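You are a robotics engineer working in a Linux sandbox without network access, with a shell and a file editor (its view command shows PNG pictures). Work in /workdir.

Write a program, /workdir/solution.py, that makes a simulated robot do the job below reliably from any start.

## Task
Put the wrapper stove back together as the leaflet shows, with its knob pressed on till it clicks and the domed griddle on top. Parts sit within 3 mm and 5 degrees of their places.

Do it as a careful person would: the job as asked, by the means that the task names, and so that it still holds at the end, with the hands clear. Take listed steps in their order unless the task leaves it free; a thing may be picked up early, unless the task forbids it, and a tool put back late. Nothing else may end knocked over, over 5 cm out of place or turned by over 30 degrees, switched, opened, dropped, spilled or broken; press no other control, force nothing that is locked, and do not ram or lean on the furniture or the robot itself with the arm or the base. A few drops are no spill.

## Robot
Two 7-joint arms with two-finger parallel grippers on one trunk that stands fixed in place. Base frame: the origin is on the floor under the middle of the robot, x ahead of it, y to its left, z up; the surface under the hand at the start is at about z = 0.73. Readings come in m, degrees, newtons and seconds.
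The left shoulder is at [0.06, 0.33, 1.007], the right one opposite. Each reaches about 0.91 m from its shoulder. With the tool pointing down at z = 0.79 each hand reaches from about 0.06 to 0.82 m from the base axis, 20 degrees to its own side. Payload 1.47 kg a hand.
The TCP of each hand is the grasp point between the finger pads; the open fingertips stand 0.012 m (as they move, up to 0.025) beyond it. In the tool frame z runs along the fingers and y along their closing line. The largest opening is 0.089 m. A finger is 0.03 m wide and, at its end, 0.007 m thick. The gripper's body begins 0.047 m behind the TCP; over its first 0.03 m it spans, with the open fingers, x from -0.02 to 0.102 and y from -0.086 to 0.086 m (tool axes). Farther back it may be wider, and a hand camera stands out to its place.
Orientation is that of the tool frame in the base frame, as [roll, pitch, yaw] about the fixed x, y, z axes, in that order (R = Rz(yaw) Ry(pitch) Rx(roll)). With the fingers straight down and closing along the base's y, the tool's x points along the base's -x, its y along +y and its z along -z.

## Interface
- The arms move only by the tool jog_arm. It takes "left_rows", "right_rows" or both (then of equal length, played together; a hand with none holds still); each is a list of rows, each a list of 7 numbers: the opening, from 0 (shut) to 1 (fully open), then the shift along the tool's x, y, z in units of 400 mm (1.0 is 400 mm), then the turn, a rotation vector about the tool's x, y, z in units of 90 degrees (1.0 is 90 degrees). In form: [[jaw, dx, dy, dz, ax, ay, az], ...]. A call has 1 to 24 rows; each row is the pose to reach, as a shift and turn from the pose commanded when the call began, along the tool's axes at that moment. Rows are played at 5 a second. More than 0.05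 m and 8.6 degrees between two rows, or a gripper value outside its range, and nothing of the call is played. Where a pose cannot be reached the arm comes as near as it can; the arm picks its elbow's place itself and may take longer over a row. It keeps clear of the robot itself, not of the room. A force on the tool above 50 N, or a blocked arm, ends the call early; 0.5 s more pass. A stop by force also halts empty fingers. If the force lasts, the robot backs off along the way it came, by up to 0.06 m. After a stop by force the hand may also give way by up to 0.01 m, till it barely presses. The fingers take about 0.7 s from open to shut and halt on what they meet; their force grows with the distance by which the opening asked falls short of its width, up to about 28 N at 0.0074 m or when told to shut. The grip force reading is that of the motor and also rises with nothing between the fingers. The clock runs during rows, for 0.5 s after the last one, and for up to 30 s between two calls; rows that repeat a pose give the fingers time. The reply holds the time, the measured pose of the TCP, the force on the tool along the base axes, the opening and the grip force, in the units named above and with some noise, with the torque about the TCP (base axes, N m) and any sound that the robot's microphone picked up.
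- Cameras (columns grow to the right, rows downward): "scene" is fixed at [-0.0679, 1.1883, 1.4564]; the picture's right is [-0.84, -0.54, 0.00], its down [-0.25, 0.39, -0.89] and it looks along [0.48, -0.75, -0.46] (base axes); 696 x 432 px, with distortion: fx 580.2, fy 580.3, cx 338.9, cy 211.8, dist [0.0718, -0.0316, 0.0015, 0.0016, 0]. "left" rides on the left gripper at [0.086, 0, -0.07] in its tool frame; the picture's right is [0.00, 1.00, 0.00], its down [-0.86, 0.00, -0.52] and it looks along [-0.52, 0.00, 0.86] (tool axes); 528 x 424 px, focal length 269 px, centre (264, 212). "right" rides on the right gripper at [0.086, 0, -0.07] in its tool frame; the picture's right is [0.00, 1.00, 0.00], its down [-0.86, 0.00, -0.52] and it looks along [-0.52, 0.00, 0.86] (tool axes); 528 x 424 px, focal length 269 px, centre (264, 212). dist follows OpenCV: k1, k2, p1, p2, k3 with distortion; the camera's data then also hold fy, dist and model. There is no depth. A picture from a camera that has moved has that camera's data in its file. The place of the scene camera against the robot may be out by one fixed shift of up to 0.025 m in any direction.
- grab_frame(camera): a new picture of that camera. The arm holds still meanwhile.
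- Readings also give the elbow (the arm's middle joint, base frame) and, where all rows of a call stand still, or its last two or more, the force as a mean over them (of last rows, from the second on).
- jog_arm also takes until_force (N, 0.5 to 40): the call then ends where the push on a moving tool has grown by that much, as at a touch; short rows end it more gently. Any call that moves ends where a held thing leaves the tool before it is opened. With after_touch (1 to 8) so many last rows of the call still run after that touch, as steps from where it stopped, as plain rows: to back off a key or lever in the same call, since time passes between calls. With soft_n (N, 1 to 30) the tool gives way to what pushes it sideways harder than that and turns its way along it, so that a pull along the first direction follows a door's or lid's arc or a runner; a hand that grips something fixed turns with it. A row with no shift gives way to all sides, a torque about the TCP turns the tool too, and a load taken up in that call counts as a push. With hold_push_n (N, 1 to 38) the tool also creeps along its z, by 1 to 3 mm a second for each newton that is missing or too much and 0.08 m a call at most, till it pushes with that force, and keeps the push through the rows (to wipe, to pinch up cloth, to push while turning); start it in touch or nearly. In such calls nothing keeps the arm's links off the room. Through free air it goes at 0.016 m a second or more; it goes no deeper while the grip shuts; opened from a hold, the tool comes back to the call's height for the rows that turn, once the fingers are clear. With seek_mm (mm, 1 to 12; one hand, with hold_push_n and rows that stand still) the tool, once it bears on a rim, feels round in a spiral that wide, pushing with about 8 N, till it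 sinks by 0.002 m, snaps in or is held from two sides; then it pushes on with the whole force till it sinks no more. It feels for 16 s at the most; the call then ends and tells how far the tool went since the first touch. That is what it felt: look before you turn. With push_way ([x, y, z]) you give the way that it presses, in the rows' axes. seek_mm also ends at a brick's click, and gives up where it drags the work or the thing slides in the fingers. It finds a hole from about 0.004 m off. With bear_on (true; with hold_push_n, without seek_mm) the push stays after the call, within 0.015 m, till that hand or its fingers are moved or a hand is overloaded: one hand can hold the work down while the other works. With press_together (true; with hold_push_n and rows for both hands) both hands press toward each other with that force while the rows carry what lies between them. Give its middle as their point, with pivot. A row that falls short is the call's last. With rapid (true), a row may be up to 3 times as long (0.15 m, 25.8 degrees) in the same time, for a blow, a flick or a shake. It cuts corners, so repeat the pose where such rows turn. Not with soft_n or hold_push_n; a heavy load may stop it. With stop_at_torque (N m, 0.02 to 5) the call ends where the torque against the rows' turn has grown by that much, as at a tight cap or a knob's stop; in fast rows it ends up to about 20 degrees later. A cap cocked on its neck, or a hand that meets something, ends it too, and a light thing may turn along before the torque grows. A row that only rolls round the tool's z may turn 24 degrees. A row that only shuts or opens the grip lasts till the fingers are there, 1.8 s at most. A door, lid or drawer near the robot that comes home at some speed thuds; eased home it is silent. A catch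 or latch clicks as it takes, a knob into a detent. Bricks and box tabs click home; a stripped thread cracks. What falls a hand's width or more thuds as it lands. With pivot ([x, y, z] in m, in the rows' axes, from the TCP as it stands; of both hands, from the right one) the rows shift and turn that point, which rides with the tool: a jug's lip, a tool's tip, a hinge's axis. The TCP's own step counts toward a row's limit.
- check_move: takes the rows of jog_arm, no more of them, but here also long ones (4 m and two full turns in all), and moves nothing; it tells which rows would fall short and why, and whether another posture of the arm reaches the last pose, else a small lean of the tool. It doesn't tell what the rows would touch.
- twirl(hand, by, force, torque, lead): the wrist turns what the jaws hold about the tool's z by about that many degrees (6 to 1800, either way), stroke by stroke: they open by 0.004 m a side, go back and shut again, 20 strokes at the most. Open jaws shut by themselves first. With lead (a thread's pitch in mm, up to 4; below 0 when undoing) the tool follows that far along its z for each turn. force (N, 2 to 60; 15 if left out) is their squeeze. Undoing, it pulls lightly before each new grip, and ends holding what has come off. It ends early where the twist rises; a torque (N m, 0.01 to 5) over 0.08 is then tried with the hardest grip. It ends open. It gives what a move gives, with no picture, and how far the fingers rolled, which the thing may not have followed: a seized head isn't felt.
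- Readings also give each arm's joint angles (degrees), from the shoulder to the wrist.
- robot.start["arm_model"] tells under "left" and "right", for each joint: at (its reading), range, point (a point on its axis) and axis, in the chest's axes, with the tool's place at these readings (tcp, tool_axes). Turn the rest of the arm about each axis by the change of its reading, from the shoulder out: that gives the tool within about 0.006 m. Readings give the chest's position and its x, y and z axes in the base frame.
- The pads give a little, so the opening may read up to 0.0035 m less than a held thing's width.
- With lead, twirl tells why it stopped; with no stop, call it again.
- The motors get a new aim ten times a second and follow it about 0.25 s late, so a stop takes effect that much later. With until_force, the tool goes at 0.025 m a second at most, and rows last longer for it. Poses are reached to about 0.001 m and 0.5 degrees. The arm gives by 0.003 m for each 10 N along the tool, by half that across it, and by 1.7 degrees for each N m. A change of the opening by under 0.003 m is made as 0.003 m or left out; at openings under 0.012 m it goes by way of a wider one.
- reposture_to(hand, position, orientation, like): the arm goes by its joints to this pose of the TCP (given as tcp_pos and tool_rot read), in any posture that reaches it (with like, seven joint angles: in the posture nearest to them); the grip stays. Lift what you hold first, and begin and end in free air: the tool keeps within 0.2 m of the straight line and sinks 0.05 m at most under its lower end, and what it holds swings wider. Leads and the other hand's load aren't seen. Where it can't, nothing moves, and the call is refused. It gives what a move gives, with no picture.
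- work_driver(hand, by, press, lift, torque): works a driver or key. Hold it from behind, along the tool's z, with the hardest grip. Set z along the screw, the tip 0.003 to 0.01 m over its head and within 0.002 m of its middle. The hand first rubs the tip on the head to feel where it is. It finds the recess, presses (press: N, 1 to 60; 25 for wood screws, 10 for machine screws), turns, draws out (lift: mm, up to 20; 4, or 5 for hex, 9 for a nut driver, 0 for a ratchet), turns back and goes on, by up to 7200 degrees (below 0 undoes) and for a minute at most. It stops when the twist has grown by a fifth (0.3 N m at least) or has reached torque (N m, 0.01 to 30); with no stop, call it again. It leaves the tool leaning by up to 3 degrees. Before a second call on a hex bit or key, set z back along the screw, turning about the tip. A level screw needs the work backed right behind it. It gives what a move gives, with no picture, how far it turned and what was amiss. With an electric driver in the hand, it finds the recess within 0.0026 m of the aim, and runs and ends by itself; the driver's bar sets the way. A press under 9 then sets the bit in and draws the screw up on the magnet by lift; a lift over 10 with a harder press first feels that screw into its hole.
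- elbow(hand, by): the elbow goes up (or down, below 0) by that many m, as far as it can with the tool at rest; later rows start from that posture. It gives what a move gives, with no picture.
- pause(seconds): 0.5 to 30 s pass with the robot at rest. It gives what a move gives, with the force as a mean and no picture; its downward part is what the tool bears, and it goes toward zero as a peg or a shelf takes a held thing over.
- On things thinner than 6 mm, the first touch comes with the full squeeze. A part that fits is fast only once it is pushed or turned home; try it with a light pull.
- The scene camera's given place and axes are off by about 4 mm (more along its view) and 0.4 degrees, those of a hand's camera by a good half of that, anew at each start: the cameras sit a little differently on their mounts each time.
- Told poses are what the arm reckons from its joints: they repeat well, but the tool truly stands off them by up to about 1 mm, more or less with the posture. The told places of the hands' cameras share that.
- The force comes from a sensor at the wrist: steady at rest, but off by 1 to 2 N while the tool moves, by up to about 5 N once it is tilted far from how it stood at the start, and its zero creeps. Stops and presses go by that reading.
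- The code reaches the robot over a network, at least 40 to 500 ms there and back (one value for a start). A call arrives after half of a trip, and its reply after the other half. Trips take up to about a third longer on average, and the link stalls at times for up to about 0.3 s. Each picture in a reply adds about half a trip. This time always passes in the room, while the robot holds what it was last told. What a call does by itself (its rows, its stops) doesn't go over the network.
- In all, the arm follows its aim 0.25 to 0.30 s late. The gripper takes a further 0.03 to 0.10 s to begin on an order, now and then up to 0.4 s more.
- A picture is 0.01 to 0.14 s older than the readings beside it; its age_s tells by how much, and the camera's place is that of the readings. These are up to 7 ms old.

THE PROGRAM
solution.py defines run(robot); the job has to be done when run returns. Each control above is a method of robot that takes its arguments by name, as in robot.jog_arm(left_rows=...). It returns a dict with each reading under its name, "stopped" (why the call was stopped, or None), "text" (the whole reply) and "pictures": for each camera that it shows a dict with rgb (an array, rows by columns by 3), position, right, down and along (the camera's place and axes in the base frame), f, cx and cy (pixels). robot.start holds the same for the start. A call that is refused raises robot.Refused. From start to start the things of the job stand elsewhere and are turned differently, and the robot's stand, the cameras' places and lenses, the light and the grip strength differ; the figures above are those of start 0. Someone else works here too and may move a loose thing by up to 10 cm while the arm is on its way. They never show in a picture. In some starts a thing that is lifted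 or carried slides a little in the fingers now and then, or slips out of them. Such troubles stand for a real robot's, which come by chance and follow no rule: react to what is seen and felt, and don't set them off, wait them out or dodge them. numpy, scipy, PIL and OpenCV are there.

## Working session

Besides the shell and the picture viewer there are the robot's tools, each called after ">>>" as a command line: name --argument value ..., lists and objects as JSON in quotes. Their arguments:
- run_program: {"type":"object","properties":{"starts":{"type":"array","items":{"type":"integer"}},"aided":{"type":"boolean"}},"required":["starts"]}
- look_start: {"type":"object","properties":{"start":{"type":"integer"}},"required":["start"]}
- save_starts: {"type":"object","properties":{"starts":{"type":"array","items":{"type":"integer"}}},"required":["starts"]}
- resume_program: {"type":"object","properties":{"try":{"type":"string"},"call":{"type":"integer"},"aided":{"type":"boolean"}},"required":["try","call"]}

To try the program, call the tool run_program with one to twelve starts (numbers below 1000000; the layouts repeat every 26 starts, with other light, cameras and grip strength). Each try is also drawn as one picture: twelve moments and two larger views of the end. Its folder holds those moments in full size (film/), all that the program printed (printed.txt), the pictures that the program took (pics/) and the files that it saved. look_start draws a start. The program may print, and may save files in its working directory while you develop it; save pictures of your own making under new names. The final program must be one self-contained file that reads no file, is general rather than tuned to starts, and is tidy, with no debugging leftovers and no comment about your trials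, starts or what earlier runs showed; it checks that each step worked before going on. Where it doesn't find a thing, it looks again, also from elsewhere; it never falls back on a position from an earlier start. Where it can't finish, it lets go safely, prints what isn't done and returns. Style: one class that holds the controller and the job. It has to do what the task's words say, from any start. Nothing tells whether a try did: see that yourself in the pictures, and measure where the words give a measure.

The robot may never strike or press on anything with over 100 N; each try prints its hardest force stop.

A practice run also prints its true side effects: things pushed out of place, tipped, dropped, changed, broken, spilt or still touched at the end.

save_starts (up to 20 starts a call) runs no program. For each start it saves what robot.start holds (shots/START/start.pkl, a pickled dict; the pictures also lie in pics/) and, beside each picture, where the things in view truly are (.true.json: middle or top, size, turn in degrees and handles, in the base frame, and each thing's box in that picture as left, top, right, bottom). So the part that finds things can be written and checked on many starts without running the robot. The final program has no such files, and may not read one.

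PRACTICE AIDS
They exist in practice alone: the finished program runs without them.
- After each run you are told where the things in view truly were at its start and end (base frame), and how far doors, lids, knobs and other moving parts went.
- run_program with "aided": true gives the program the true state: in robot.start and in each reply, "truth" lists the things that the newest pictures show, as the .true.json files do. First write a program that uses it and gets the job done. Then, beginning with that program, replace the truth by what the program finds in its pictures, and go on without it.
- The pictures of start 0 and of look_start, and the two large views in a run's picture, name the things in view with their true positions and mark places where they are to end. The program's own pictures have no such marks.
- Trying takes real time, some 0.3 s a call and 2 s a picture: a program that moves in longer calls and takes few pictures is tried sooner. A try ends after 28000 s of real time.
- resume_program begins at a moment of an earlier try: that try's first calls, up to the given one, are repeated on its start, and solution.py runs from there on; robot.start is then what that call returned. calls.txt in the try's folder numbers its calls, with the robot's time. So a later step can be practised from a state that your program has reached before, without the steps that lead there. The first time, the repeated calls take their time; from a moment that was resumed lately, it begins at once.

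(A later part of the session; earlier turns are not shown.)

```bash
cd /workdir && ls . dev dev/src && wc -l dev/src/* && cat dev/src/a_geo.py dev/src/b_things.py
```

```text
.:
dev
pics
runs
shots
solution.py
start0

dev:
base.py
bundle.py
data.py
dims.py
geo.py
harness.py
kin.py
mont.py
ph.py
src
t1.py
t2.py
t3.py
t4.py
t5.py
t_geo.py
tab.py
x1.py
x2.py
x3.py
x4.py
x5.py
x6.py

dev/src:
a_geo.py
b_things.py
c_motion.py
d_see.py
  244 dev/src/a_geo.py
   58 dev/src/b_things.py
  140 dev/src/c_motion.py
  235 dev/src/d_see.py
  677 total
"""Puts the wrapper stove back together with two arms and their hand cameras.

Every thing is described by a small solid model. The program finds the things by matching the
models' edges to the pictures, plans a grip that both ends of the move allow, measures the held part
against the stove in one picture, lowers it by touch and checks by sight that it sits.
Poses are 4 x 4 matrices; the models are written in mm, everything else is in m and degrees.
"""
import cv2
import numpy as np
from numpy.linalg import inv, norm
from scipy.optimize import least_squares
from scipy.spatial.transform import Rotation

MM = 1e-3
HANDS = ('right', 'left')
TABLE_TOP = 0.730
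BOARD_TOP = 0.738
FULL_OPENING = 0.089
SHOULDER = {'left': np.array([0.06, 0.33, 1.007]), 'right': np.array([0.06, -0.33, 1.007])}


# ---------------------------------------------------------------------------------- poses

def unit(v):
    return v / np.maximum(norm(v, axis=-1, keepdims=True), 1e-12)


def dot(a, b):
    return (a * b).sum(-1)


def twist(v):
    """Pose(s) from a shift and a rotation vector (radians)."""
    v = np.asarray(v, float)
    T = np.tile(np.eye(4), v.shape[:-1] + (1, 1))
    T[..., :3, :3] = Rotation.from_rotvec(v[..., 3:]).as_matrix()
    T[..., :3, 3] = v[..., :3]
    return T


def untwist(T):
    return np.r_[T[:3, 3], Rotation.from_matrix(T[:3, :3]).as_rotvec()]


def pose(x=0.0, y=0.0, z=0.0, yaw=0.0):
    return twist([x, y, z, 0, 0, np.radians(yaw)])


def tool_down(yaw, pitch=0.0):
    """Fingers down. At yaw 0 the camera is on the robot's side; pitch leans the tips away from it."""
    return pose(yaw=yaw) @ twist([0, 0, 0, 0, np.radians(180 - pitch), 0])


def placed(T, points):
    """The points as seen from outside the frame(s) T."""
    return points @ np.swapaxes(T[..., :3, :3], -1, -2) + T[..., None, :3, 3]


def heading(T):
    return np.degrees(np.arctan2(-T[..., 0, 1], T[..., 1, 1]))


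def tilt(T):
    return np.degrees(np.arccos(np.clip(T[..., 2, 2], -1, 1)))


def spread(shift, lift, lean, turn):
    """Standard deviations of a pose: mm across and along its z, degrees of lean and of turn."""
    return np.r_[np.array([shift, shift, lift]) * MM, np.radians([lean, lean, turn])]


# ---------------------------------------------------------------------------------- solids

def lathe(outline, x=0, y=0, smooth=()):
    """A counter-clockwise (r, z) outline swept round a vertical axis; smooth corners show no edge."""
    return dict(round=True, outline=np.array(outline, float) * MM, frame=pose(x * MM, y * MM), smooth=smooth)


def prism(outline, width, yaw=0, y=0):
    """A convex counter-clockwise (x, z) outline drawn out along y and turned about z."""
    return dict(round=False, outline=np.array(outline, float) * MM, frame=pose(yaw=yaw) @ pose(y=y * MM),
                half=width * MM / 2)


def block(x0, x1, z0, z1, width, y=0):
    return prism([(x0, z0), (x1, z0), (x1, z1), (x0, z1)], width, 0, y)


def peg(r, z0, z1, bevel, x=0, y=0):
    return lathe([(0, z0), (r, z0), (r, z1 - bevel), (r - bevel, z1), (0, z1)], x, y)


def tube(inner, outer, z0, z1, x=0, y=0):
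    return lathe([(inner, z0), (outer, z0), (outer, z1), (inner, z1)], x, y)


def sides(solid):
    """Start, end and outward normal of each side of a solid's outline."""
    a = solid['outline']
    b = np.roll(a, -1, axis=0)
    along = unit(b - a)
    return a, b, np.c_[along[:, 1], -along[:, 0]]


def between(a, b, count):
    return a + np.multiply.outer((np.arange(count) + 0.5) / count, np.subtract(b, a))


def circle(r, z, count):
    angle = between(0, 2 * np.pi, count)
    return np.c_[r * np.cos(angle), r * np.sin(angle), np.full(count, z)]


def skin(model, gap):
    """Points on the surface of a model, at most `gap` apart."""
    def steps(a, b):
        return np.linspace(a, b, int(norm(np.subtract(b, a)) / gap) + 2)

    points = []
    for solid in model:
        a, b, _ = sides(solid)
        rim = np.vstack([steps(p, q)[:-1] for p, q in zip(a, b)])
        if solid['round']:
            local = [circle(r, z, int(2 * np.pi * r / gap) + 1) for r, z in rim]
        else:
            ends = np.vstack([steps(p, a.mean(0)) for p in rim])
            ends = ends[np.unique(np.round(ends / gap), axis=0, return_index=True)[1]]
            local = [np.insert(rim, 1, y, axis=1) for y in steps(-solid['half'], solid['half'])]
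            local += [np.insert(ends, 1, y, axis=1) for y in (-solid['half'], solid['half'])]
        points.append(placed(solid['frame'], np.vstack(local)))
    return np.vstack(points)


def edges(model, eye):
    """Points on the edges and outlines of a model as seen from `eye`, and their tangents."""
    points, tangents, proud = [], [], 0.04 * MM
    for solid in model:
        a, b, normal = sides(solid)
        corners = a + unit(normal + np.roll(normal, 1, axis=0)) * proud
        lines, runs = [], []
        if solid['round']:
            for k, (r, z) in enumerate(corners):
                if a[k, 0] > 0 and k not in solid['smooth']:
                    ring = circle(r, z, int(np.clip(r / MM * 1.6, 14, 110)))
                    runs.append((ring, unit(np.cross([0, 0, 1], ring))))
            ex, ey = eye[:2] - solid['frame'][:2, 3]
            for (r, z0), (_, z1), n in zip(a, b, normal):
                if n[0] > 0.97 and z1 - z0 > 3.5 * MM:
                    for sign in (-1, 1):
                        angle = np.arctan2(ey, ex) + sign * np.arccos(min(r / np.hypot(ex, ey), 1))
                        x, y = (r + proud) * np.cos(angle), (r + proud) * np.sin(angle)
                        lines.append(((x, y, z0), (x, y, z1)))
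        else:
            half = solid['half'] + proud
            for (x0, z0), (x1, z1) in zip(corners, np.roll(corners, -1, axis=0)):
                lines += [((x0, -half, z0), (x1, -half, z1)), ((x0, half, z0), (x1, half, z1)),
                          ((x0, -half, z0), (x0, half, z0))]
        for p, q in np.array(lines).reshape(-1, 2, 3):
            count = int(np.clip(norm(q - p) / (4 * MM), 1, 40))
            runs.append((between(p, q, count), np.tile(unit(q - p), (count, 1))))
        for run_points, run_tangents in runs:
            points.append(placed(solid['frame'], run_points))
            tangents.append(run_tangents @ solid['frame'][:3, :3].T)
    return np.vstack(points), np.vstack(tangents)


def hidden(model, points, eye):
    """Which points the model hides from `eye`."""
    hit = np.zeros(len(points), bool)
    with np.errstate(all='ignore'):
        for solid in model:
            a, b, normal = sides(solid)
            start = placed(inv(solid['frame']), points)
            ray = placed(inv(solid['frame']), eye[None]) - start
            if not solid['round']:
                faces = np.r_[np.insert(normal, 1, 0, axis=1), [[0, -1, 0], [0, 1, 0]]]
                rate = ray @ faces.T
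                t = (np.r_[dot(normal, a), solid['half'], solid['half']] - start @ faces.T) / rate
                hit |= np.where(rate < 0, t, 0).max(1).clip(0) < np.where(rate >= 0, t, 1).min(1).clip(None, 1)
                continue
            for (r0, z0), (r1, z1) in zip(a, b):
                if z0 == z1:
                    t = (z0 - start[:, 2]) / ray[:, 2]
                    r = norm(start[:, :2] + t[:, None] * ray[:, :2], axis=1)
                    hit |= (t > 0) & (t < 1) & (r >= min(r0, r1)) & (r <= max(r0, r1))
                elif r0 + r1 > 0:
                    slope = (r1 - r0) / (z1 - z0)
                    r, dr = r0 + slope * (start[:, 2] - z0), slope * ray[:, 2]
                    qa = dot(ray[:, :2], ray[:, :2]) - dr ** 2
                    qb = dot(start[:, :2], ray[:, :2]) - r * dr
                    root = np.sqrt(qb ** 2 - qa * (dot(start[:, :2], start[:, :2]) - r ** 2))
                    for t in ((-qb - root) / qa, (-qb + root) / qa):
                        z = start[:, 2] + t * ray[:, 2]
                        hit |= (t > 0) & (t < 1) & (z >= min(z0, z1)) & (z <= max(z0, z1))
    return hit


# ---------------------------------------------------------------------------------- the robot

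def fingertip(opening):
    """How far the fingertips stand beyond the TCP; they swing forward as they shut."""
    return np.sqrt(0.055 ** 2 - (opening / 2 - 0.009) ** 2) - 0.030


def hand_shape(opening):
    """Fingertips, fingers, knuckles, body, camera and wrist as blocks in the tool frame."""
    half, tip = opening / MM / 2, fingertip(opening) / MM
    fingers = [block(-reach, reach, tip - back, tip - front, thick, side * (half + thick / 2))
               for reach, front, back, thick in ((15, 0, 14, 7), (15, 14, 38, 13), (17, 38, 70, 24))
               for side in (-1, 1)]
    return fingers + [block(-20, 20, -110, -45, 110 + 1.4 * half), block(20, 105, -120, -50, 100),
                      block(-50, 50, -290, -85, 110)]


def arm_joints(hand, tools):
    """Joint angles of the elbow-up posture for tool pose(s), and the reach that is left to spare."""
    upper, upper_bend = np.hypot(0.0525, 0.293), np.arctan2(0.0525, 0.293)
    fore, fore_bend = np.hypot(0.0775, 0.3425), np.arctan2(0.0775, 0.3425)
    x, z = tools[..., :3, 0], tools[..., :3, 2]
    forearm = flange = tools[..., :3, 3] - 0.2468 * z - SHOULDER[hand]
    for _ in range(5):
        offset = unit(forearm - dot(forearm, z)[..., None] * z)
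        wrist = flange - 0.076 * offset
        far = norm(wrist, axis=-1)
        span = far.clip(0.1, upper + fore - 1e-6)
        bearing, dip = np.arctan2(wrist[..., 1], wrist[..., 0]), np.arccos(wrist[..., 2] / far)
        shoulder = dip - upper_bend - np.arccos((upper ** 2 + span ** 2 - fore ** 2) / (2 * upper * span))
        slope = dip + fore_bend + np.arccos((fore ** 2 + span ** 2 - upper ** 2) / (2 * fore * span))
        forearm = np.stack([np.sin(slope) * np.cos(bearing), np.sin(slope) * np.sin(bearing), np.cos(slope)], -1)
    elbow_axis = np.stack([-np.sin(bearing), np.cos(bearing), 0 * bearing], -1)
    wrist_axis = unit(np.cross(forearm, z))
    roll = np.arctan2(dot(np.cross(elbow_axis, wrist_axis), forearm), dot(elbow_axis, wrist_axis))
    spin = np.arctan2(dot(np.cross(offset, x), z), dot(offset, x))
    side = 1 if hand == 'right' else -1
    angles = [side * bearing, shoulder, 0 * far, slope - shoulder, side * roll, np.arccos(dot(forearm, z)), side * spin]
    return np.degrees(np.stack(angles, -1)), upper + fore - far


def strain(hand, tools):
    """How awkward tool pose(s) are for an arm; infinite where it can't safely take them."""
    angles, spare = arm_joints(hand, tools)
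    spin = np.abs(angles[..., 6])
    allowed = (spare > 0.012) & (spin < 168) & (angles[..., 3] < 165) & (angles[..., 5] > 20)
    return np.where(allowed, 0.02 / spare.clip(0.012) + (spin - 145).clip(0) / 40, np.inf)


# ---------------------------------------------------------------------------------- the things

GAMMA = 1.5
STOVE, BOARD, FURNITURE, FINGERS = 'stove body', 'board', 'furniture', 'fingers'
KNOB, DISH, HEAD, RING, CAP = 'knob', 'drip dish', 'burner head', 'brass ring', 'burner cap'
GUARD, SUPPORT, GRIDDLE = 'wind guard', 'pan support', 'griddle'
ORDER = (KNOB, DISH, HEAD, RING, CAP, GUARD, SUPPORT, GRIDDLE)

# Each model stands on z = 0. The stove's origin is on the burner's axis and its x runs to its back;
# the head's eye lies toward its -x, the support's eyes and the griddle's handle along their x. The
# furniture is the room to keep out of, as seen from the stove: the leaflet, the wall and the fridge.
# The fingers are the ends of the fully open ones, in the tool frame.
MODELS = {
    STOVE: [block(-127.6, 87.6, 60.5, 66, 219.2), block(-125.6, 85.6, 8, 60.5, 215.2),
            peg(36, 66, 72.4, 1.6), peg(10, 72.4, 88.6, 1.8), peg(3, 72.4, 100, 1, -31),
            peg(4, 66, 83.5, 1.6, 0, 92), peg(4, 66, 83.5, 1.6, 0, -92),
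            tube(0, 7, 66, 66.3, -98, -78), peg(4, 66.3, 81.7, 1, -98, -78)],
    BOARD: [block(-170, 170, 0, 8, 900)],
    FURNITURE: [prism([(140, 0), (380, 0), (380, 270), (260, 270)], 480, y=-20),
                block(-320, 380, 0, 700, 10, -680), block(-320, 380, 0, 700, 10, 750)],
    FINGERS: [solid for side in (-1, 1) for solid in (block(-14.5, 14.5, -24, 10.3, 2.8, side * 45.8),
                                                      block(-14.7, 14.7, -2, 10.5, 4.8, side * 49.6))],
    KNOB: [peg(19, 0, 20, 2.5)],
    DISH: [lathe([(37.3, 0), (68, 0), (68, 16), (66, 16), (66, 3), (37.3, 3)])],
    HEAD: [tube(0, 24, 0, 24), peg(15, 24, 30.5, 1.7), peg(5, 30.5, 46, 1.5), tube(3.8, 7.6, 0, 11, -31.2)],
    RING: [tube(16, 26, 0, 11)],
    CAP: [tube(0, 19, 0, 16)],
    GUARD: [tube(61.5, 64, 0, 36)],
    SUPPORT: [tube(70, 79, 0, 5.8), tube(4.7, 11, 0, 5.5, 92), tube(4.7, 11, 0, 5.5, -92)] + [
        prism(outline, 6, yaw) for yaw in (45, 135, 225, 315) for outline in (
            [(71, 5.8), (79, 5.8), (84, 54), (71, 54)],
            [(71, 54), (94.5, 54), (94.5, 66), (41, 66), (41, 61)],
            [(87, 66), (94.5, 66), (94.5, 77), (92, 77), (87, 70)])],
    GRIDDLE: [lathe([(0, 0), (85, 0), (85, 9.5), (68, 16.2), (51, 21.3), (34, 25), (17, 27.3), (0, 28)],
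                    smooth=(3, 4, 5, 6)),
              block(79, 108, 13, 16, 15.5), block(108, 190, 14, 24, 21.5)],
}

# How to spot a thing from above: the height (mm) of its clearest circles, and the ranges of hue
# (degrees), saturation and brightness (1 is the board's) that its surface lies within.
LOOKS = {
    STOVE: (71, (-30, 330), (0, 0.3), (0.25, 2)),
    KNOB: (17.5, (3, 32), (0.4, 1), (0.2, 2)),
    DISH: (16, (-30, 330), (0, 0.2), (0.3, 2)),
    HEAD: (26, (-30, 330), (0, 0.2), (0.28, 0.92)),
    RING: (11, (33, 68), (0.2, 1), (0.25, 2)),
    CAP: (14, (-30, 330), (0, 0.45), (0, 0.42)),
    GUARD: (36, (-15, 16), (0.3, 1), (0.1, 1.2)),
    SUPPORT: (4, (-30, 330), (0, 0.5), (0, 0.5)),
    GRIDDLE: (9, (-30, 330), (0, 0.8), (0.1, 0.72)),
}

# The turns (degrees) about its axis that leave a thing looking the same.
ANY_TURN = tuple(range(0, 360, 15))
SYMMETRY = {STOVE: (0,), KNOB: ANY_TURN, DISH: ANY_TURN, HEAD: (0,), RING: ANY_TURN, CAP: ANY_TURN,
            GUARD: ANY_TURN, SUPPORT: (0, 180), GRIDDLE: (0,)}
```

```bash
cd /workdir && cat dev/src/c_motion.py dev/src/d_see.py
```

```text
class StoveAssembler:
    """Controls the robot and does the job."""

    def __init__(self, robot):
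        self.robot = robot
        self.state = robot.start
        self.opening = {hand: FULL_OPENING for hand in HANDS}
        self.mount = {hand: inv(self.tool(hand)) @ self.told_camera(robot.start['pictures'][hand]) for hand in HANDS}
        self.skins = {name: skin(model, 0.012 if name == FURNITURE else 0.005) for name, model in MODELS.items()}
        self.radius = {name: norm(points[:, :2], axis=1).max() for name, points in self.skins.items()}
        self.where = {}
        self.random = np.random.default_rng(0)

    # ------------------------------------------------------------------------------ moving

    def tool(self, hand):
        T = pose(*self.state[hand + '_tcp_pos'])
        T[:3, :3] = Rotation.from_euler('xyz', self.state[hand + '_tool_rot'], degrees=True).as_matrix()
        return T

    def jog(self, hand, moves, **options):
        """Plays moves given from the present pose; tells whether all of them ran."""
        scale = np.repeat([0.4, np.pi / 2], 3)
        rows = [[self.opening[hand] / FULL_OPENING, *(untwist(move) / scale).tolist()] for move in moves]
        self.state = self.robot.jog_arm(**{hand + '_rows': rows}, **options)
        return not self.state['stopped']

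    def set_opening(self, hand, opening):
        self.opening[hand] = float(np.clip(opening, 0, FULL_OPENING))
        self.jog(hand, [np.eye(4)] * 4)

    def glide(self, hand, waypoints, step=0.035, **options):
        """Goes through the tool poses in straight lines; tells whether nothing stopped it."""
        path = [self.tool(hand)]
        for waypoint in waypoints:
            move = untwist(inv(path[-1]) @ waypoint)
            count = int(max(norm(move[:3]) / step, np.degrees(norm(move[3:])) / 7.5)) + 1
            path += list(path[-1] @ twist(np.outer(np.arange(1, count + 1) / count, move)))
        path = np.array(path[1:] + path[-1:])
        return all(self.jog(hand, inv(self.tool(hand)) @ path[k:k + 22], **options) for k in range(0, len(path), 22))

    def move(self, hand, waypoints, step=0.035):
        if not self.glide(hand, waypoints, step):
            raise RuntimeError(f'the {hand} arm was stopped: {self.state["stopped"]}')

    def reposture(self, hand, goal):
        """Goes to a pose in free air by the joints, into the elbow-up posture."""
        angles = Rotation.from_matrix(goal[:3, :3]).as_euler('xyz', degrees=True)
        self.state = self.robot.reposture_to(hand=hand, position=goal[:3, 3].tolist(), orientation=angles.tolist(),
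                                             like=arm_joints(hand, goal)[0].tolist())

    def obstacles(self, without=None):
        return np.vstack([np.zeros((1, 3))] + [placed(T, self.skins[name]) for name, T in self.where.items()
                                               if name not in (without, BOARD)])

    @staticmethod
    def cells(points):
        """The cells of a relief map under the points."""
        index = np.clip((points[..., :2] + 1.5) / 0.005, 0, 599).astype(int)
        return index[..., 0], index[..., 1]

    def relief(self, without=None):
        """A map of the heights that a moving hand and its load have to stay above."""
        points = self.obstacles(without)
        heights = np.full((600, 600), BOARD_TOP + 0.045, np.float32)
        np.maximum.at(heights, self.cells(points), points[:, 2])
        return cv2.dilate(heights, cv2.getStructuringElement(cv2.MORPH_ELLIPSE, (7, 7))) + 0.012

    def sunk(self, relief, poses, body):
        """How far a body (points) at each of the poses has to rise to clear the relief."""
        points = placed(poses, body)
        return (relief[self.cells(points)] - points[..., 2]).max(-1)

    def route(self, hand, start, end, relief, body, anchor):
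        """Waypoints that rise, cross above the relief and come down, or None if the arm can't.

        `anchor`, a point in the tool frame, goes straight unless something stands in the way.
        """
        side = 1 if hand == 'left' else -1
        wrist_turn = side * np.diff(arm_joints(hand, np.array([start, end]))[0][:, 6])[0]
        turn = heading(end) - heading(start)
        turn += 360 * np.round((wrist_turn - turn) / 360)
        lean = untwist(inv(start) @ pose(yaw=-turn) @ end) * [0, 0, 0, 1, 1, 1]
        first, last = placed(start, anchor[None])[0], placed(end, anchor[None])[0]
        count = int(max(norm(last - first) / 0.03, abs(turn) / 7, np.degrees(norm(lean)) / 7)) + 2
        share = np.linspace(0, 1, count)
        straight = twist(np.outer(share, [0, 0, 0, 0, 0, np.radians(turn)])) @ start @ twist(np.outer(share, lean))
        straight[:, :3, 3] = first + np.outer(share, last - first) - straight[:, :3, :3] @ anchor
        best = (np.inf, None)
        for bow in ((0, 0), (-0.05, 0), (0, -0.05 * side), (-0.1, 0), (-0.07, -0.07 * side), (-0.1, -0.14 * side)):
            path = straight.copy()
            path[:, :2, 3] += np.outer(np.sin(np.pi * share).clip(0) ** 0.5, bow)
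            for _ in range(3):
                level = (path[:, 2, 3] + self.sunk(relief, path, body)).max()
                path[:, 2, 3] = np.maximum(path[:, 2, 3], level)
                short = (0.016 - arm_joints(hand, path)[1]).clip(0, 0.03)
                path[:, :2, 3] += unit(SHOULDER[hand][:2] - path[:, :2, 3]) * short[:, None]
            cost = path[:, 2, 3].mean() + 0.3 * norm(bow)
            angles, spare = arm_joints(hand, path)
            if (cost < best[0] and spare.min() > 0.01 and np.abs(np.diff(angles[:, 6])).max() < 40
                    and self.sunk(relief, path, body).max() < 0.004):
                best = (cost, [*path, end])
        return best[1]

    def travel(self, hand, goal):
        """Takes the empty hand to a pose by a way above everything."""
        body = skin(hand_shape(self.opening[hand]), 0.02)
        path = self.route(hand, self.tool(hand), goal, self.relief(), body, np.zeros(3))
        if path is None:
            raise RuntimeError(f'the {hand} hand finds no free way')
        self.move(hand, path, 0.045)
        if abs(self.state[hand + '_joint angles'][2]) > 25:
            self.reposture(hand, goal)

    def rest_pose(self, hand):
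        side = 1 if hand == 'left' else -1
        return pose(0.31, 0.42 * side, 1.03) @ tool_down(70 * side)

    def park(self, hand):
        if norm(self.tool(hand)[:3, 3] - self.rest_pose(hand)[:3, 3]) > 0.02:
            self.travel(hand, self.rest_pose(hand))

    def viewpoint(self, hand, target, distance, yaw):
        """A tool pose, turned as near to `yaw` as suits the arm, that shows the target above the fingers."""
        yaws, pitches = (grid.ravel() for grid in np.meshgrid(np.arange(-180, 180, 15), np.arange(-20, 31, 10)))
        aim = placed(self.mount[hand], distance * unit(np.array([[0, -0.22, 1]])))[0]
        tools = np.array([tool_down(yaw + turn, pitch) for turn, pitch in zip(yaws, pitches)])
        tools[:, :3, 3] = target - tools[:, :3, :3] @ aim
        rise = self.sunk(self.relief(), tools, skin(hand_shape(FULL_OPENING), 0.02)).clip(0) + 0.01
        tools[:, 2, 3] += rise
        cost = strain(hand, tools) + np.abs(yaws) / 60 + (pitches / 30) ** 2 + rise / 0.05
        return cost.min(), tools[cost.argmin()]

    @staticmethod
    def told_camera(picture):
        T = pose(*picture['position'])
        T[:3, :3] = Rotation.from_matrix(np.c_[picture['right'], picture['down'], picture['along']]).as_matrix()
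        return T

    def take(self, hand):
        picture = self.robot.grab_frame(camera=hand)['pictures'][hand]
        return self.prepare(picture, hand, self.tool(hand), self.state[hand + '_grip_width'])

    def prepare(self, picture, hand, tool, opening):
        """A picture with what the matching needs: the part free of fingers, colours and edge directions."""
        rgb = cv2.GaussianBlur(picture['rgb'].astype(np.float32), (0, 0), 0.6)
        view = dict(hand=hand, tool=tool, rgb=rgb, f=picture['f'], light=255 * (rgb / 255) ** GAMMA,
                    centre=np.array([picture['cx'], picture['cy']]) - 0.5)
        free = np.zeros(rgb.shape[:2], np.uint8)
        free[1:-20, 1:-1] = 1
        for solid in hand_shape(opening)[:7]:
            points = placed(inv(self.mount[hand]), skin([solid], 1))
            cv2.fillConvexPoly(free, cv2.convexHull(self.pixels(view, points).astype(np.int32)), 0)
        view['free'] = cv2.erode(free, np.ones((7, 7), np.uint8)) > 0
        white = np.percentile(rgb[view['free']], 85, axis=0).astype(np.float32)
        view['hsv'] = cv2.cvtColor(rgb / white, cv2.COLOR_RGB2HSV)
        view['hsv'][..., 0] = (view['hsv'][..., 0] + 30) % 360 - 30
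        view['fine'] = self.edge_flow(rgb)
        view['coarse'] = cv2.GaussianBlur(view['fine'], (0, 0), 1.6)
        return view

    @staticmethod
    def edge_flow(rgb):
        """The direction of the edge at each pixel as a doubled angle's cosine and sine; short where it is faint."""
        gx, gy = (cv2.Sobel(rgb, cv2.CV_32F, k, 1 - k) / 8 for k in (1, 0))
        energy = (gx ** 2 + gy ** 2).sum(2) + (2 + 0.02 * rgb.mean(2)) ** 2
        return np.dstack([(gx ** 2 - gy ** 2).sum(2), 2 * (gx * gy).sum(2)]) / energy[..., None]

    def camera(self, view):
        return view['tool'] @ self.mount[view['hand']]

    @staticmethod
    def pixels(view, points):
        """Where points, given in the camera's frame, lie in the picture."""
        return (points[..., :2] / points[..., 2:].clip(0.005) * view['f'] + view['centre']).clip(-3000, 3000)

    @staticmethod
    def lookup(image, uv):
        column, row = np.moveaxis(np.round(uv).astype(int), -1, 0)
        return image[row.clip(0, image.shape[0] - 1), column.clip(0, image.shape[1] - 1)]

    def project(self, view, poses, points, tangents):
        """Pixels of a thing's edge points at the pose(s), and the edges' normals in the picture."""
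        to_camera = inv(self.camera(view)) @ poses
        uv = self.pixels(view, placed(to_camera, points))
        along = unit(self.pixels(view, placed(to_camera, points + 1e-4 * tangents)) - uv)
        return uv, along[..., ::-1] * [-1, 1]

    def in_sight(self, name, T, view, points):
        """Which points of a thing are in the picture and hidden neither by itself nor by other things."""
        eye, world = self.camera(view)[:3, 3], placed(T, points)
        seen = self.lookup(view['free'], self.pixels(view, placed(inv(self.camera(view)), world)))
        for other, at in {**self.where, name: T}.items():
            near = norm(at[:2, 3] - T[:2, 3]) < self.radius[other] + self.radius[name] + 0.05
            if other == name or (near and other in LOOKS and name != FINGERS):
                seen[seen] = ~hidden(MODELS[other], placed(inv(at), world[seen]), placed(inv(at), eye[None])[0])
        return seen

    def visible_edges(self, name, T, view):
        points, tangents = edges(MODELS[name], (inv(T) @ self.camera(view))[:3, 3])
        seen = self.in_sight(name, T, view, points)
        return points[seen], tangents[seen]

    def agreement(self, view, level, uv, normal):
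        """How well the picture's edges run along the model's at each point, from -1 to 1."""
        flow, nx, ny = self.lookup(view[level], uv), normal[..., 0], normal[..., 1]
        return (flow[..., 0] * (nx ** 2 - ny ** 2) + flow[..., 1] * 2 * nx * ny) * self.lookup(view['free'], uv)

    def edge_score(self, name, T, views, level='fine'):
        values = [self.agreement(view, level, *self.project(view, T, *self.visible_edges(name, T, view)))
                  for view in views]
        return np.concatenate(values).sum() / (sum(map(len, values)) + 8)

    def colour_match(self, name, view, uv):
        low, high = np.array(LOOKS[name][1:]).T
        hsv = self.lookup(view['hsv'], uv)
        return ((hsv >= low) & (hsv <= high)).all(-1) & self.lookup(view['free'], uv)

    def colour_score(self, name, T, views):
        """The share of a thing's visible surface that has its colour."""
        points = self.skins[name][::max(1, len(self.skins[name]) // 600)]
        points = points + 0.3 * MM * unit(points - points.mean(0))
        matches = [self.colour_match(name, view, self.pixels(view, placed(
            inv(self.camera(view)) @ T, points[self.in_sight(name, T, view, points)]))) for view in views]
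        return np.concatenate(matches).sum() / (sum(map(len, matches)) + 2)

    def edge_offsets(self, name, T, view, scale):
        """For each edge point: how its pixel moves with the pose, the way to the picture's edge, a weight."""
        points, tangents = self.visible_edges(name, T, view)
        if len(points) < 4:
            return np.zeros((0, 6)), np.zeros(0), np.zeros(0)
        uv, normal = self.project(view, T, points, tangents)
        across = np.arange(-int(3 * scale) - 1, int(3 * scale) + 1.1, 0.5)
        spots = uv[:, None] + normal[:, None] * across[:, None]
        along = normal[:, None, ::-1] * [-1, 1]
        profile = sum(cv2.remap(view['light'], (spots + k * along).astype(np.float32), None, cv2.INTER_CUBIC,
                                borderMode=cv2.BORDER_REPLICATE) for k in (-1, 0, 1)) / 3
        slope = np.sqrt(((profile[:, 2:] - profile[:, :-2]) ** 2).mean(-1))
        before, here, after = slope[:, :-2], slope[:, 1:-1], slope[:, 2:]
        strength = np.where((here > before) & (here >= after) & (here > 2.5), here, 0)
        offset = across[2:-2] + (0.25 * (before - after) / np.minimum(before - 2 * here + after, -1e-6)).clip(-1, 1)
        best = np.arange(len(uv)), (np.sqrt(strength) * np.exp(-0.5 * (offset / scale) ** 2)).argmax(1)
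        nudged = inv(self.camera(view)) @ T @ twist(1e-5 * np.eye(6))
        motion = dot(self.pixels(view, placed(nudged, points)) - uv, normal).T / 1e-5
        return motion, offset[best], np.sqrt(np.minimum(strength[best] / 15, 1)) * min(1, 150 / len(uv))

    def refine(self, name, T, views, deviation, prior=None, scales=(3, 2, 1.4, 1, 1)):
        """Draws a pose onto the pictures' edges, held to `prior` by `deviation`; also gives its information."""
        prior = T if prior is None else prior
        for scale in scales:
            motion, offset, weight = map(np.concatenate, zip(*(self.edge_offsets(name, T, v, scale) for v in views)))
            step = np.zeros(6)
            for _ in range(6):
                weighted = motion.T * weight / (1 + ((offset - motion @ step) / (0.5 * scale)) ** 2)
                information = weighted @ motion + np.diag(deviation ** -2)
                step = np.linalg.solve(information, weighted @ offset - untwist(inv(prior) @ T) / deviation ** 2)
            T = T @ twist(step)
        return T, information

    def best_fit(self, name, guesses, views, deviation, keep=4):
        """Refines the first guess and the most promising others; gives the best pose and its score."""
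        promise = np.zeros(len(guesses))
        for view in views:
            points, tangents = self.visible_edges(name, guesses[0], view)
            thin = len(points) // 120 + 1
            promise += thin * self.agreement(view, 'coarse', *self.project(view, guesses, points[::thin],
                                                                           tangents[::thin])).sum(-1)
        marks = placed(guesses, self.radius[name] * np.r_[np.eye(3), np.zeros((1, 3))])
        chosen = [0]
        while len(chosen) <= keep:
            promise[norm(marks - marks[chosen[-1]], axis=-1).max(-1) < 0.003] = -np.inf
            chosen.append(promise.argmax())
        fits = [self.refine(name, guesses[k], views, deviation)[0] for k in dict.fromkeys(chosen)]
        scores = [self.edge_score(name, T, views) for T in fits]
        best = np.argmax(np.add(scores, 0.015 * (np.arange(len(fits)) == 0)))
        return fits[best], scores[best]

    def jostled(self, deviation, count=800):
        """Small random moves, the first of them none."""
        return twist(np.r_[np.zeros((1, 6)), self.random.normal(size=(count, 6))] * deviation)

    def spot(self, name, views, middle, reach, level, count):
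        """The places within `reach` (x, y) of `middle` that look most like the thing standing at `level`."""
        cell, height = 2 * MM, LOOKS[name][0] * MM
        centred = [solid for solid in MODELS[name] if solid['round'] and not solid['frame'][:2, 3].any()]
        outline = np.vstack([solid['outline'] for solid in centred])
        radii = outline[(np.abs(outline[:, 1] - height) < 5.5 * MM) & (outline[:, 0] > 0), 0]
        size = int(radii.max() / cell) + 4
        u, v = np.meshgrid(*[np.arange(-size, size + 1) * cell] * 2)
        r, angle = np.hypot(u, v), np.arctan2(v, u)
        rims = np.exp(-(np.abs(r[..., None] - radii).min(-1) / (2 * MM)) ** 2)
        face = (r <= radii.max()) & (r >= outline[:, 0].min() - MM)
        x, y = np.meshgrid(*(np.arange(c - d - size * cell, c + d + size * cell, cell) for c, d in zip(middle, reach)))
        plane = np.dstack([x, y, np.full_like(x, level + height)])

        def gather(image, kernel, total):
            return cv2.filter2D(image.astype(np.float32), -1, kernel / total.sum(), borderType=cv2.BORDER_CONSTANT)

        likeness, seen = 0, 0.6
        for view in views:
            camera = self.camera(view)
            uv = self.pixels(view, placed(inv(camera), plane))
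            weight = self.lookup(view['free'], uv) * (unit(camera[:3, 3] - plane)[..., 2] - 0.55).clip(0, 0.3) / 0.3
            flow = self.edge_flow(cv2.remap(view['rgb'], uv.astype(np.float32), None, cv2.INTER_LINEAR))
            likeness += (gather(flow[..., 0] * weight, rims * np.cos(2 * angle), rims)
                         + gather(flow[..., 1] * weight, rims * np.sin(2 * angle), rims)
                         + 0.5 * gather(self.colour_match(name, view, uv) * weight, face, face))
            seen += gather(weight, rims, rims)
        likeness = (likeness / seen)[size:-size, size:-size]
        x, y = x[size:-size, size:-size], y[size:-size, size:-size]
        places = []
        for _ in range(count):
            best = np.unravel_index(likeness.argmax(), x.shape)
            places.append(pose(x[best], y[best], level))
            likeness[np.hypot(x - x[best], y - y[best]) < 0.015] = -1
        return places

    def settle(self, name, place, views, keep):
        """The best pose of a thing, with any turn and some lean, about a rough place; and its score."""
        if SYMMETRY[name] is not ANY_TURN:
            turns = [place @ pose(yaw=yaw) for yaw in np.arange(0, 360 / len(SYMMETRY[name]), 5)]
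            place = max(turns, key=lambda T: self.edge_score(name, T, views, 'coarse'))
        lean = 0.3 if name == STOVE else min(12, 0.35 / self.radius[name])
        turn = 0.01 if SYMMETRY[name] is ANY_TURN else 3
        middle = pose(z=LOOKS[name][0] * MM)
        guesses = place @ middle @ self.jostled(spread(2.5, 3, lean, turn)) @ inv(middle)
        return self.best_fit(name, guesses, views, spread(6, 6, 1.5 * lean, 2 * turn), keep)

    def search(self, name, views, middle, reach, level=BOARD_TOP):
        """The pose of a thing that the pictures show in this area, or None."""
        best = (0.0, None)
        for place in self.spot(name, views, middle, reach, level, 3):
            near = sorted(views, key=lambda view: self.view_cost(view, place[:3, 3]))[:3]
            T, score = self.settle(name, place, near, 1)
            colour = self.colour_score(name, T, near)
            self.log(name, T, score, colour)
            if score > 0.4 and colour > 0.25 and score + 0.3 * colour > best[0]:
                best = (score + 0.3 * colour, T)
        return best[1]

    def view_cost(self, view, point):
        """Low for a picture that shows the point from near and steeply."""
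        camera = self.camera(view)
        shown = self.lookup(view['free'], self.pixels(view, placed(inv(camera), point + circle(0.03, 0, 8))))
        return norm(camera[:3, 3] - point) ** 2 / (camera[2, 3] - point[2]) + (1 - shown.mean())

    def log(self, *a):
        pass

    def calibrate(self, hand, views):
        """Finds how a camera sits on its hand from the fingers and from the stove in several pictures."""
        mount, stove = self.mount[hand], self.where[STOVE]
        held = [dict(view, tool=np.eye(4), free=np.ones_like(view['free'])) for view in views]
        fingers, _ = self.best_fit(FINGERS, self.jostled(spread(1.8, 1.8, 0.2, 0.2)), held, spread(3, 3, 0.3, 0.3))
        sightings = [(None, *self.refine(FINGERS, fingers, held, spread(10, 10, 3, 3), scales=(1,)), 0.1)]
        for view in views:
            rough, score = self.best_fit(STOVE, stove @ self.jostled(spread(3, 3, 0.3, 0.5), 300), [view],
                                         spread(6, 6, 1, 1), 1)
            if score > 0.35:
                sightings.append((view['tool'], *self.refine(STOVE, rough, [view], spread(10, 10, 3, 3), scales=(1,)), 0.5))
        weights = [np.linalg.cholesky(inv(inv(information) + np.diag(spread(noise, noise, 0.1, 0.1) ** 2))).T
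                   for _, _, information, noise in sightings]

        def misfit(x):
            true_stove, told = stove @ pose(*x[:4]), mount @ twist(-x[4:]) @ inv(mount)
            errors = [weight @ untwist(inv(seen) @ (told if tool is None else tool @ told @ inv(tool) @ true_stove))
                      for (tool, seen, _, _), weight in zip(sightings, weights)]
            return np.r_[np.concatenate(errors), (true_stove[2, 3] - BOARD_TOP) / MM, x[4:] / spread(2, 2, 0.25, 0.25)]

        o = least_squares(misfit, np.zeros(10), loss='soft_l1', x_scale=MM); x = o.x
        self.log('cal', len(sightings), x[4:] * 1e3, o.fun)
        self.mount[hand] = mount @ twist(x[4:])
        self.where[STOVE] = stove @ pose(*x[:4])
```

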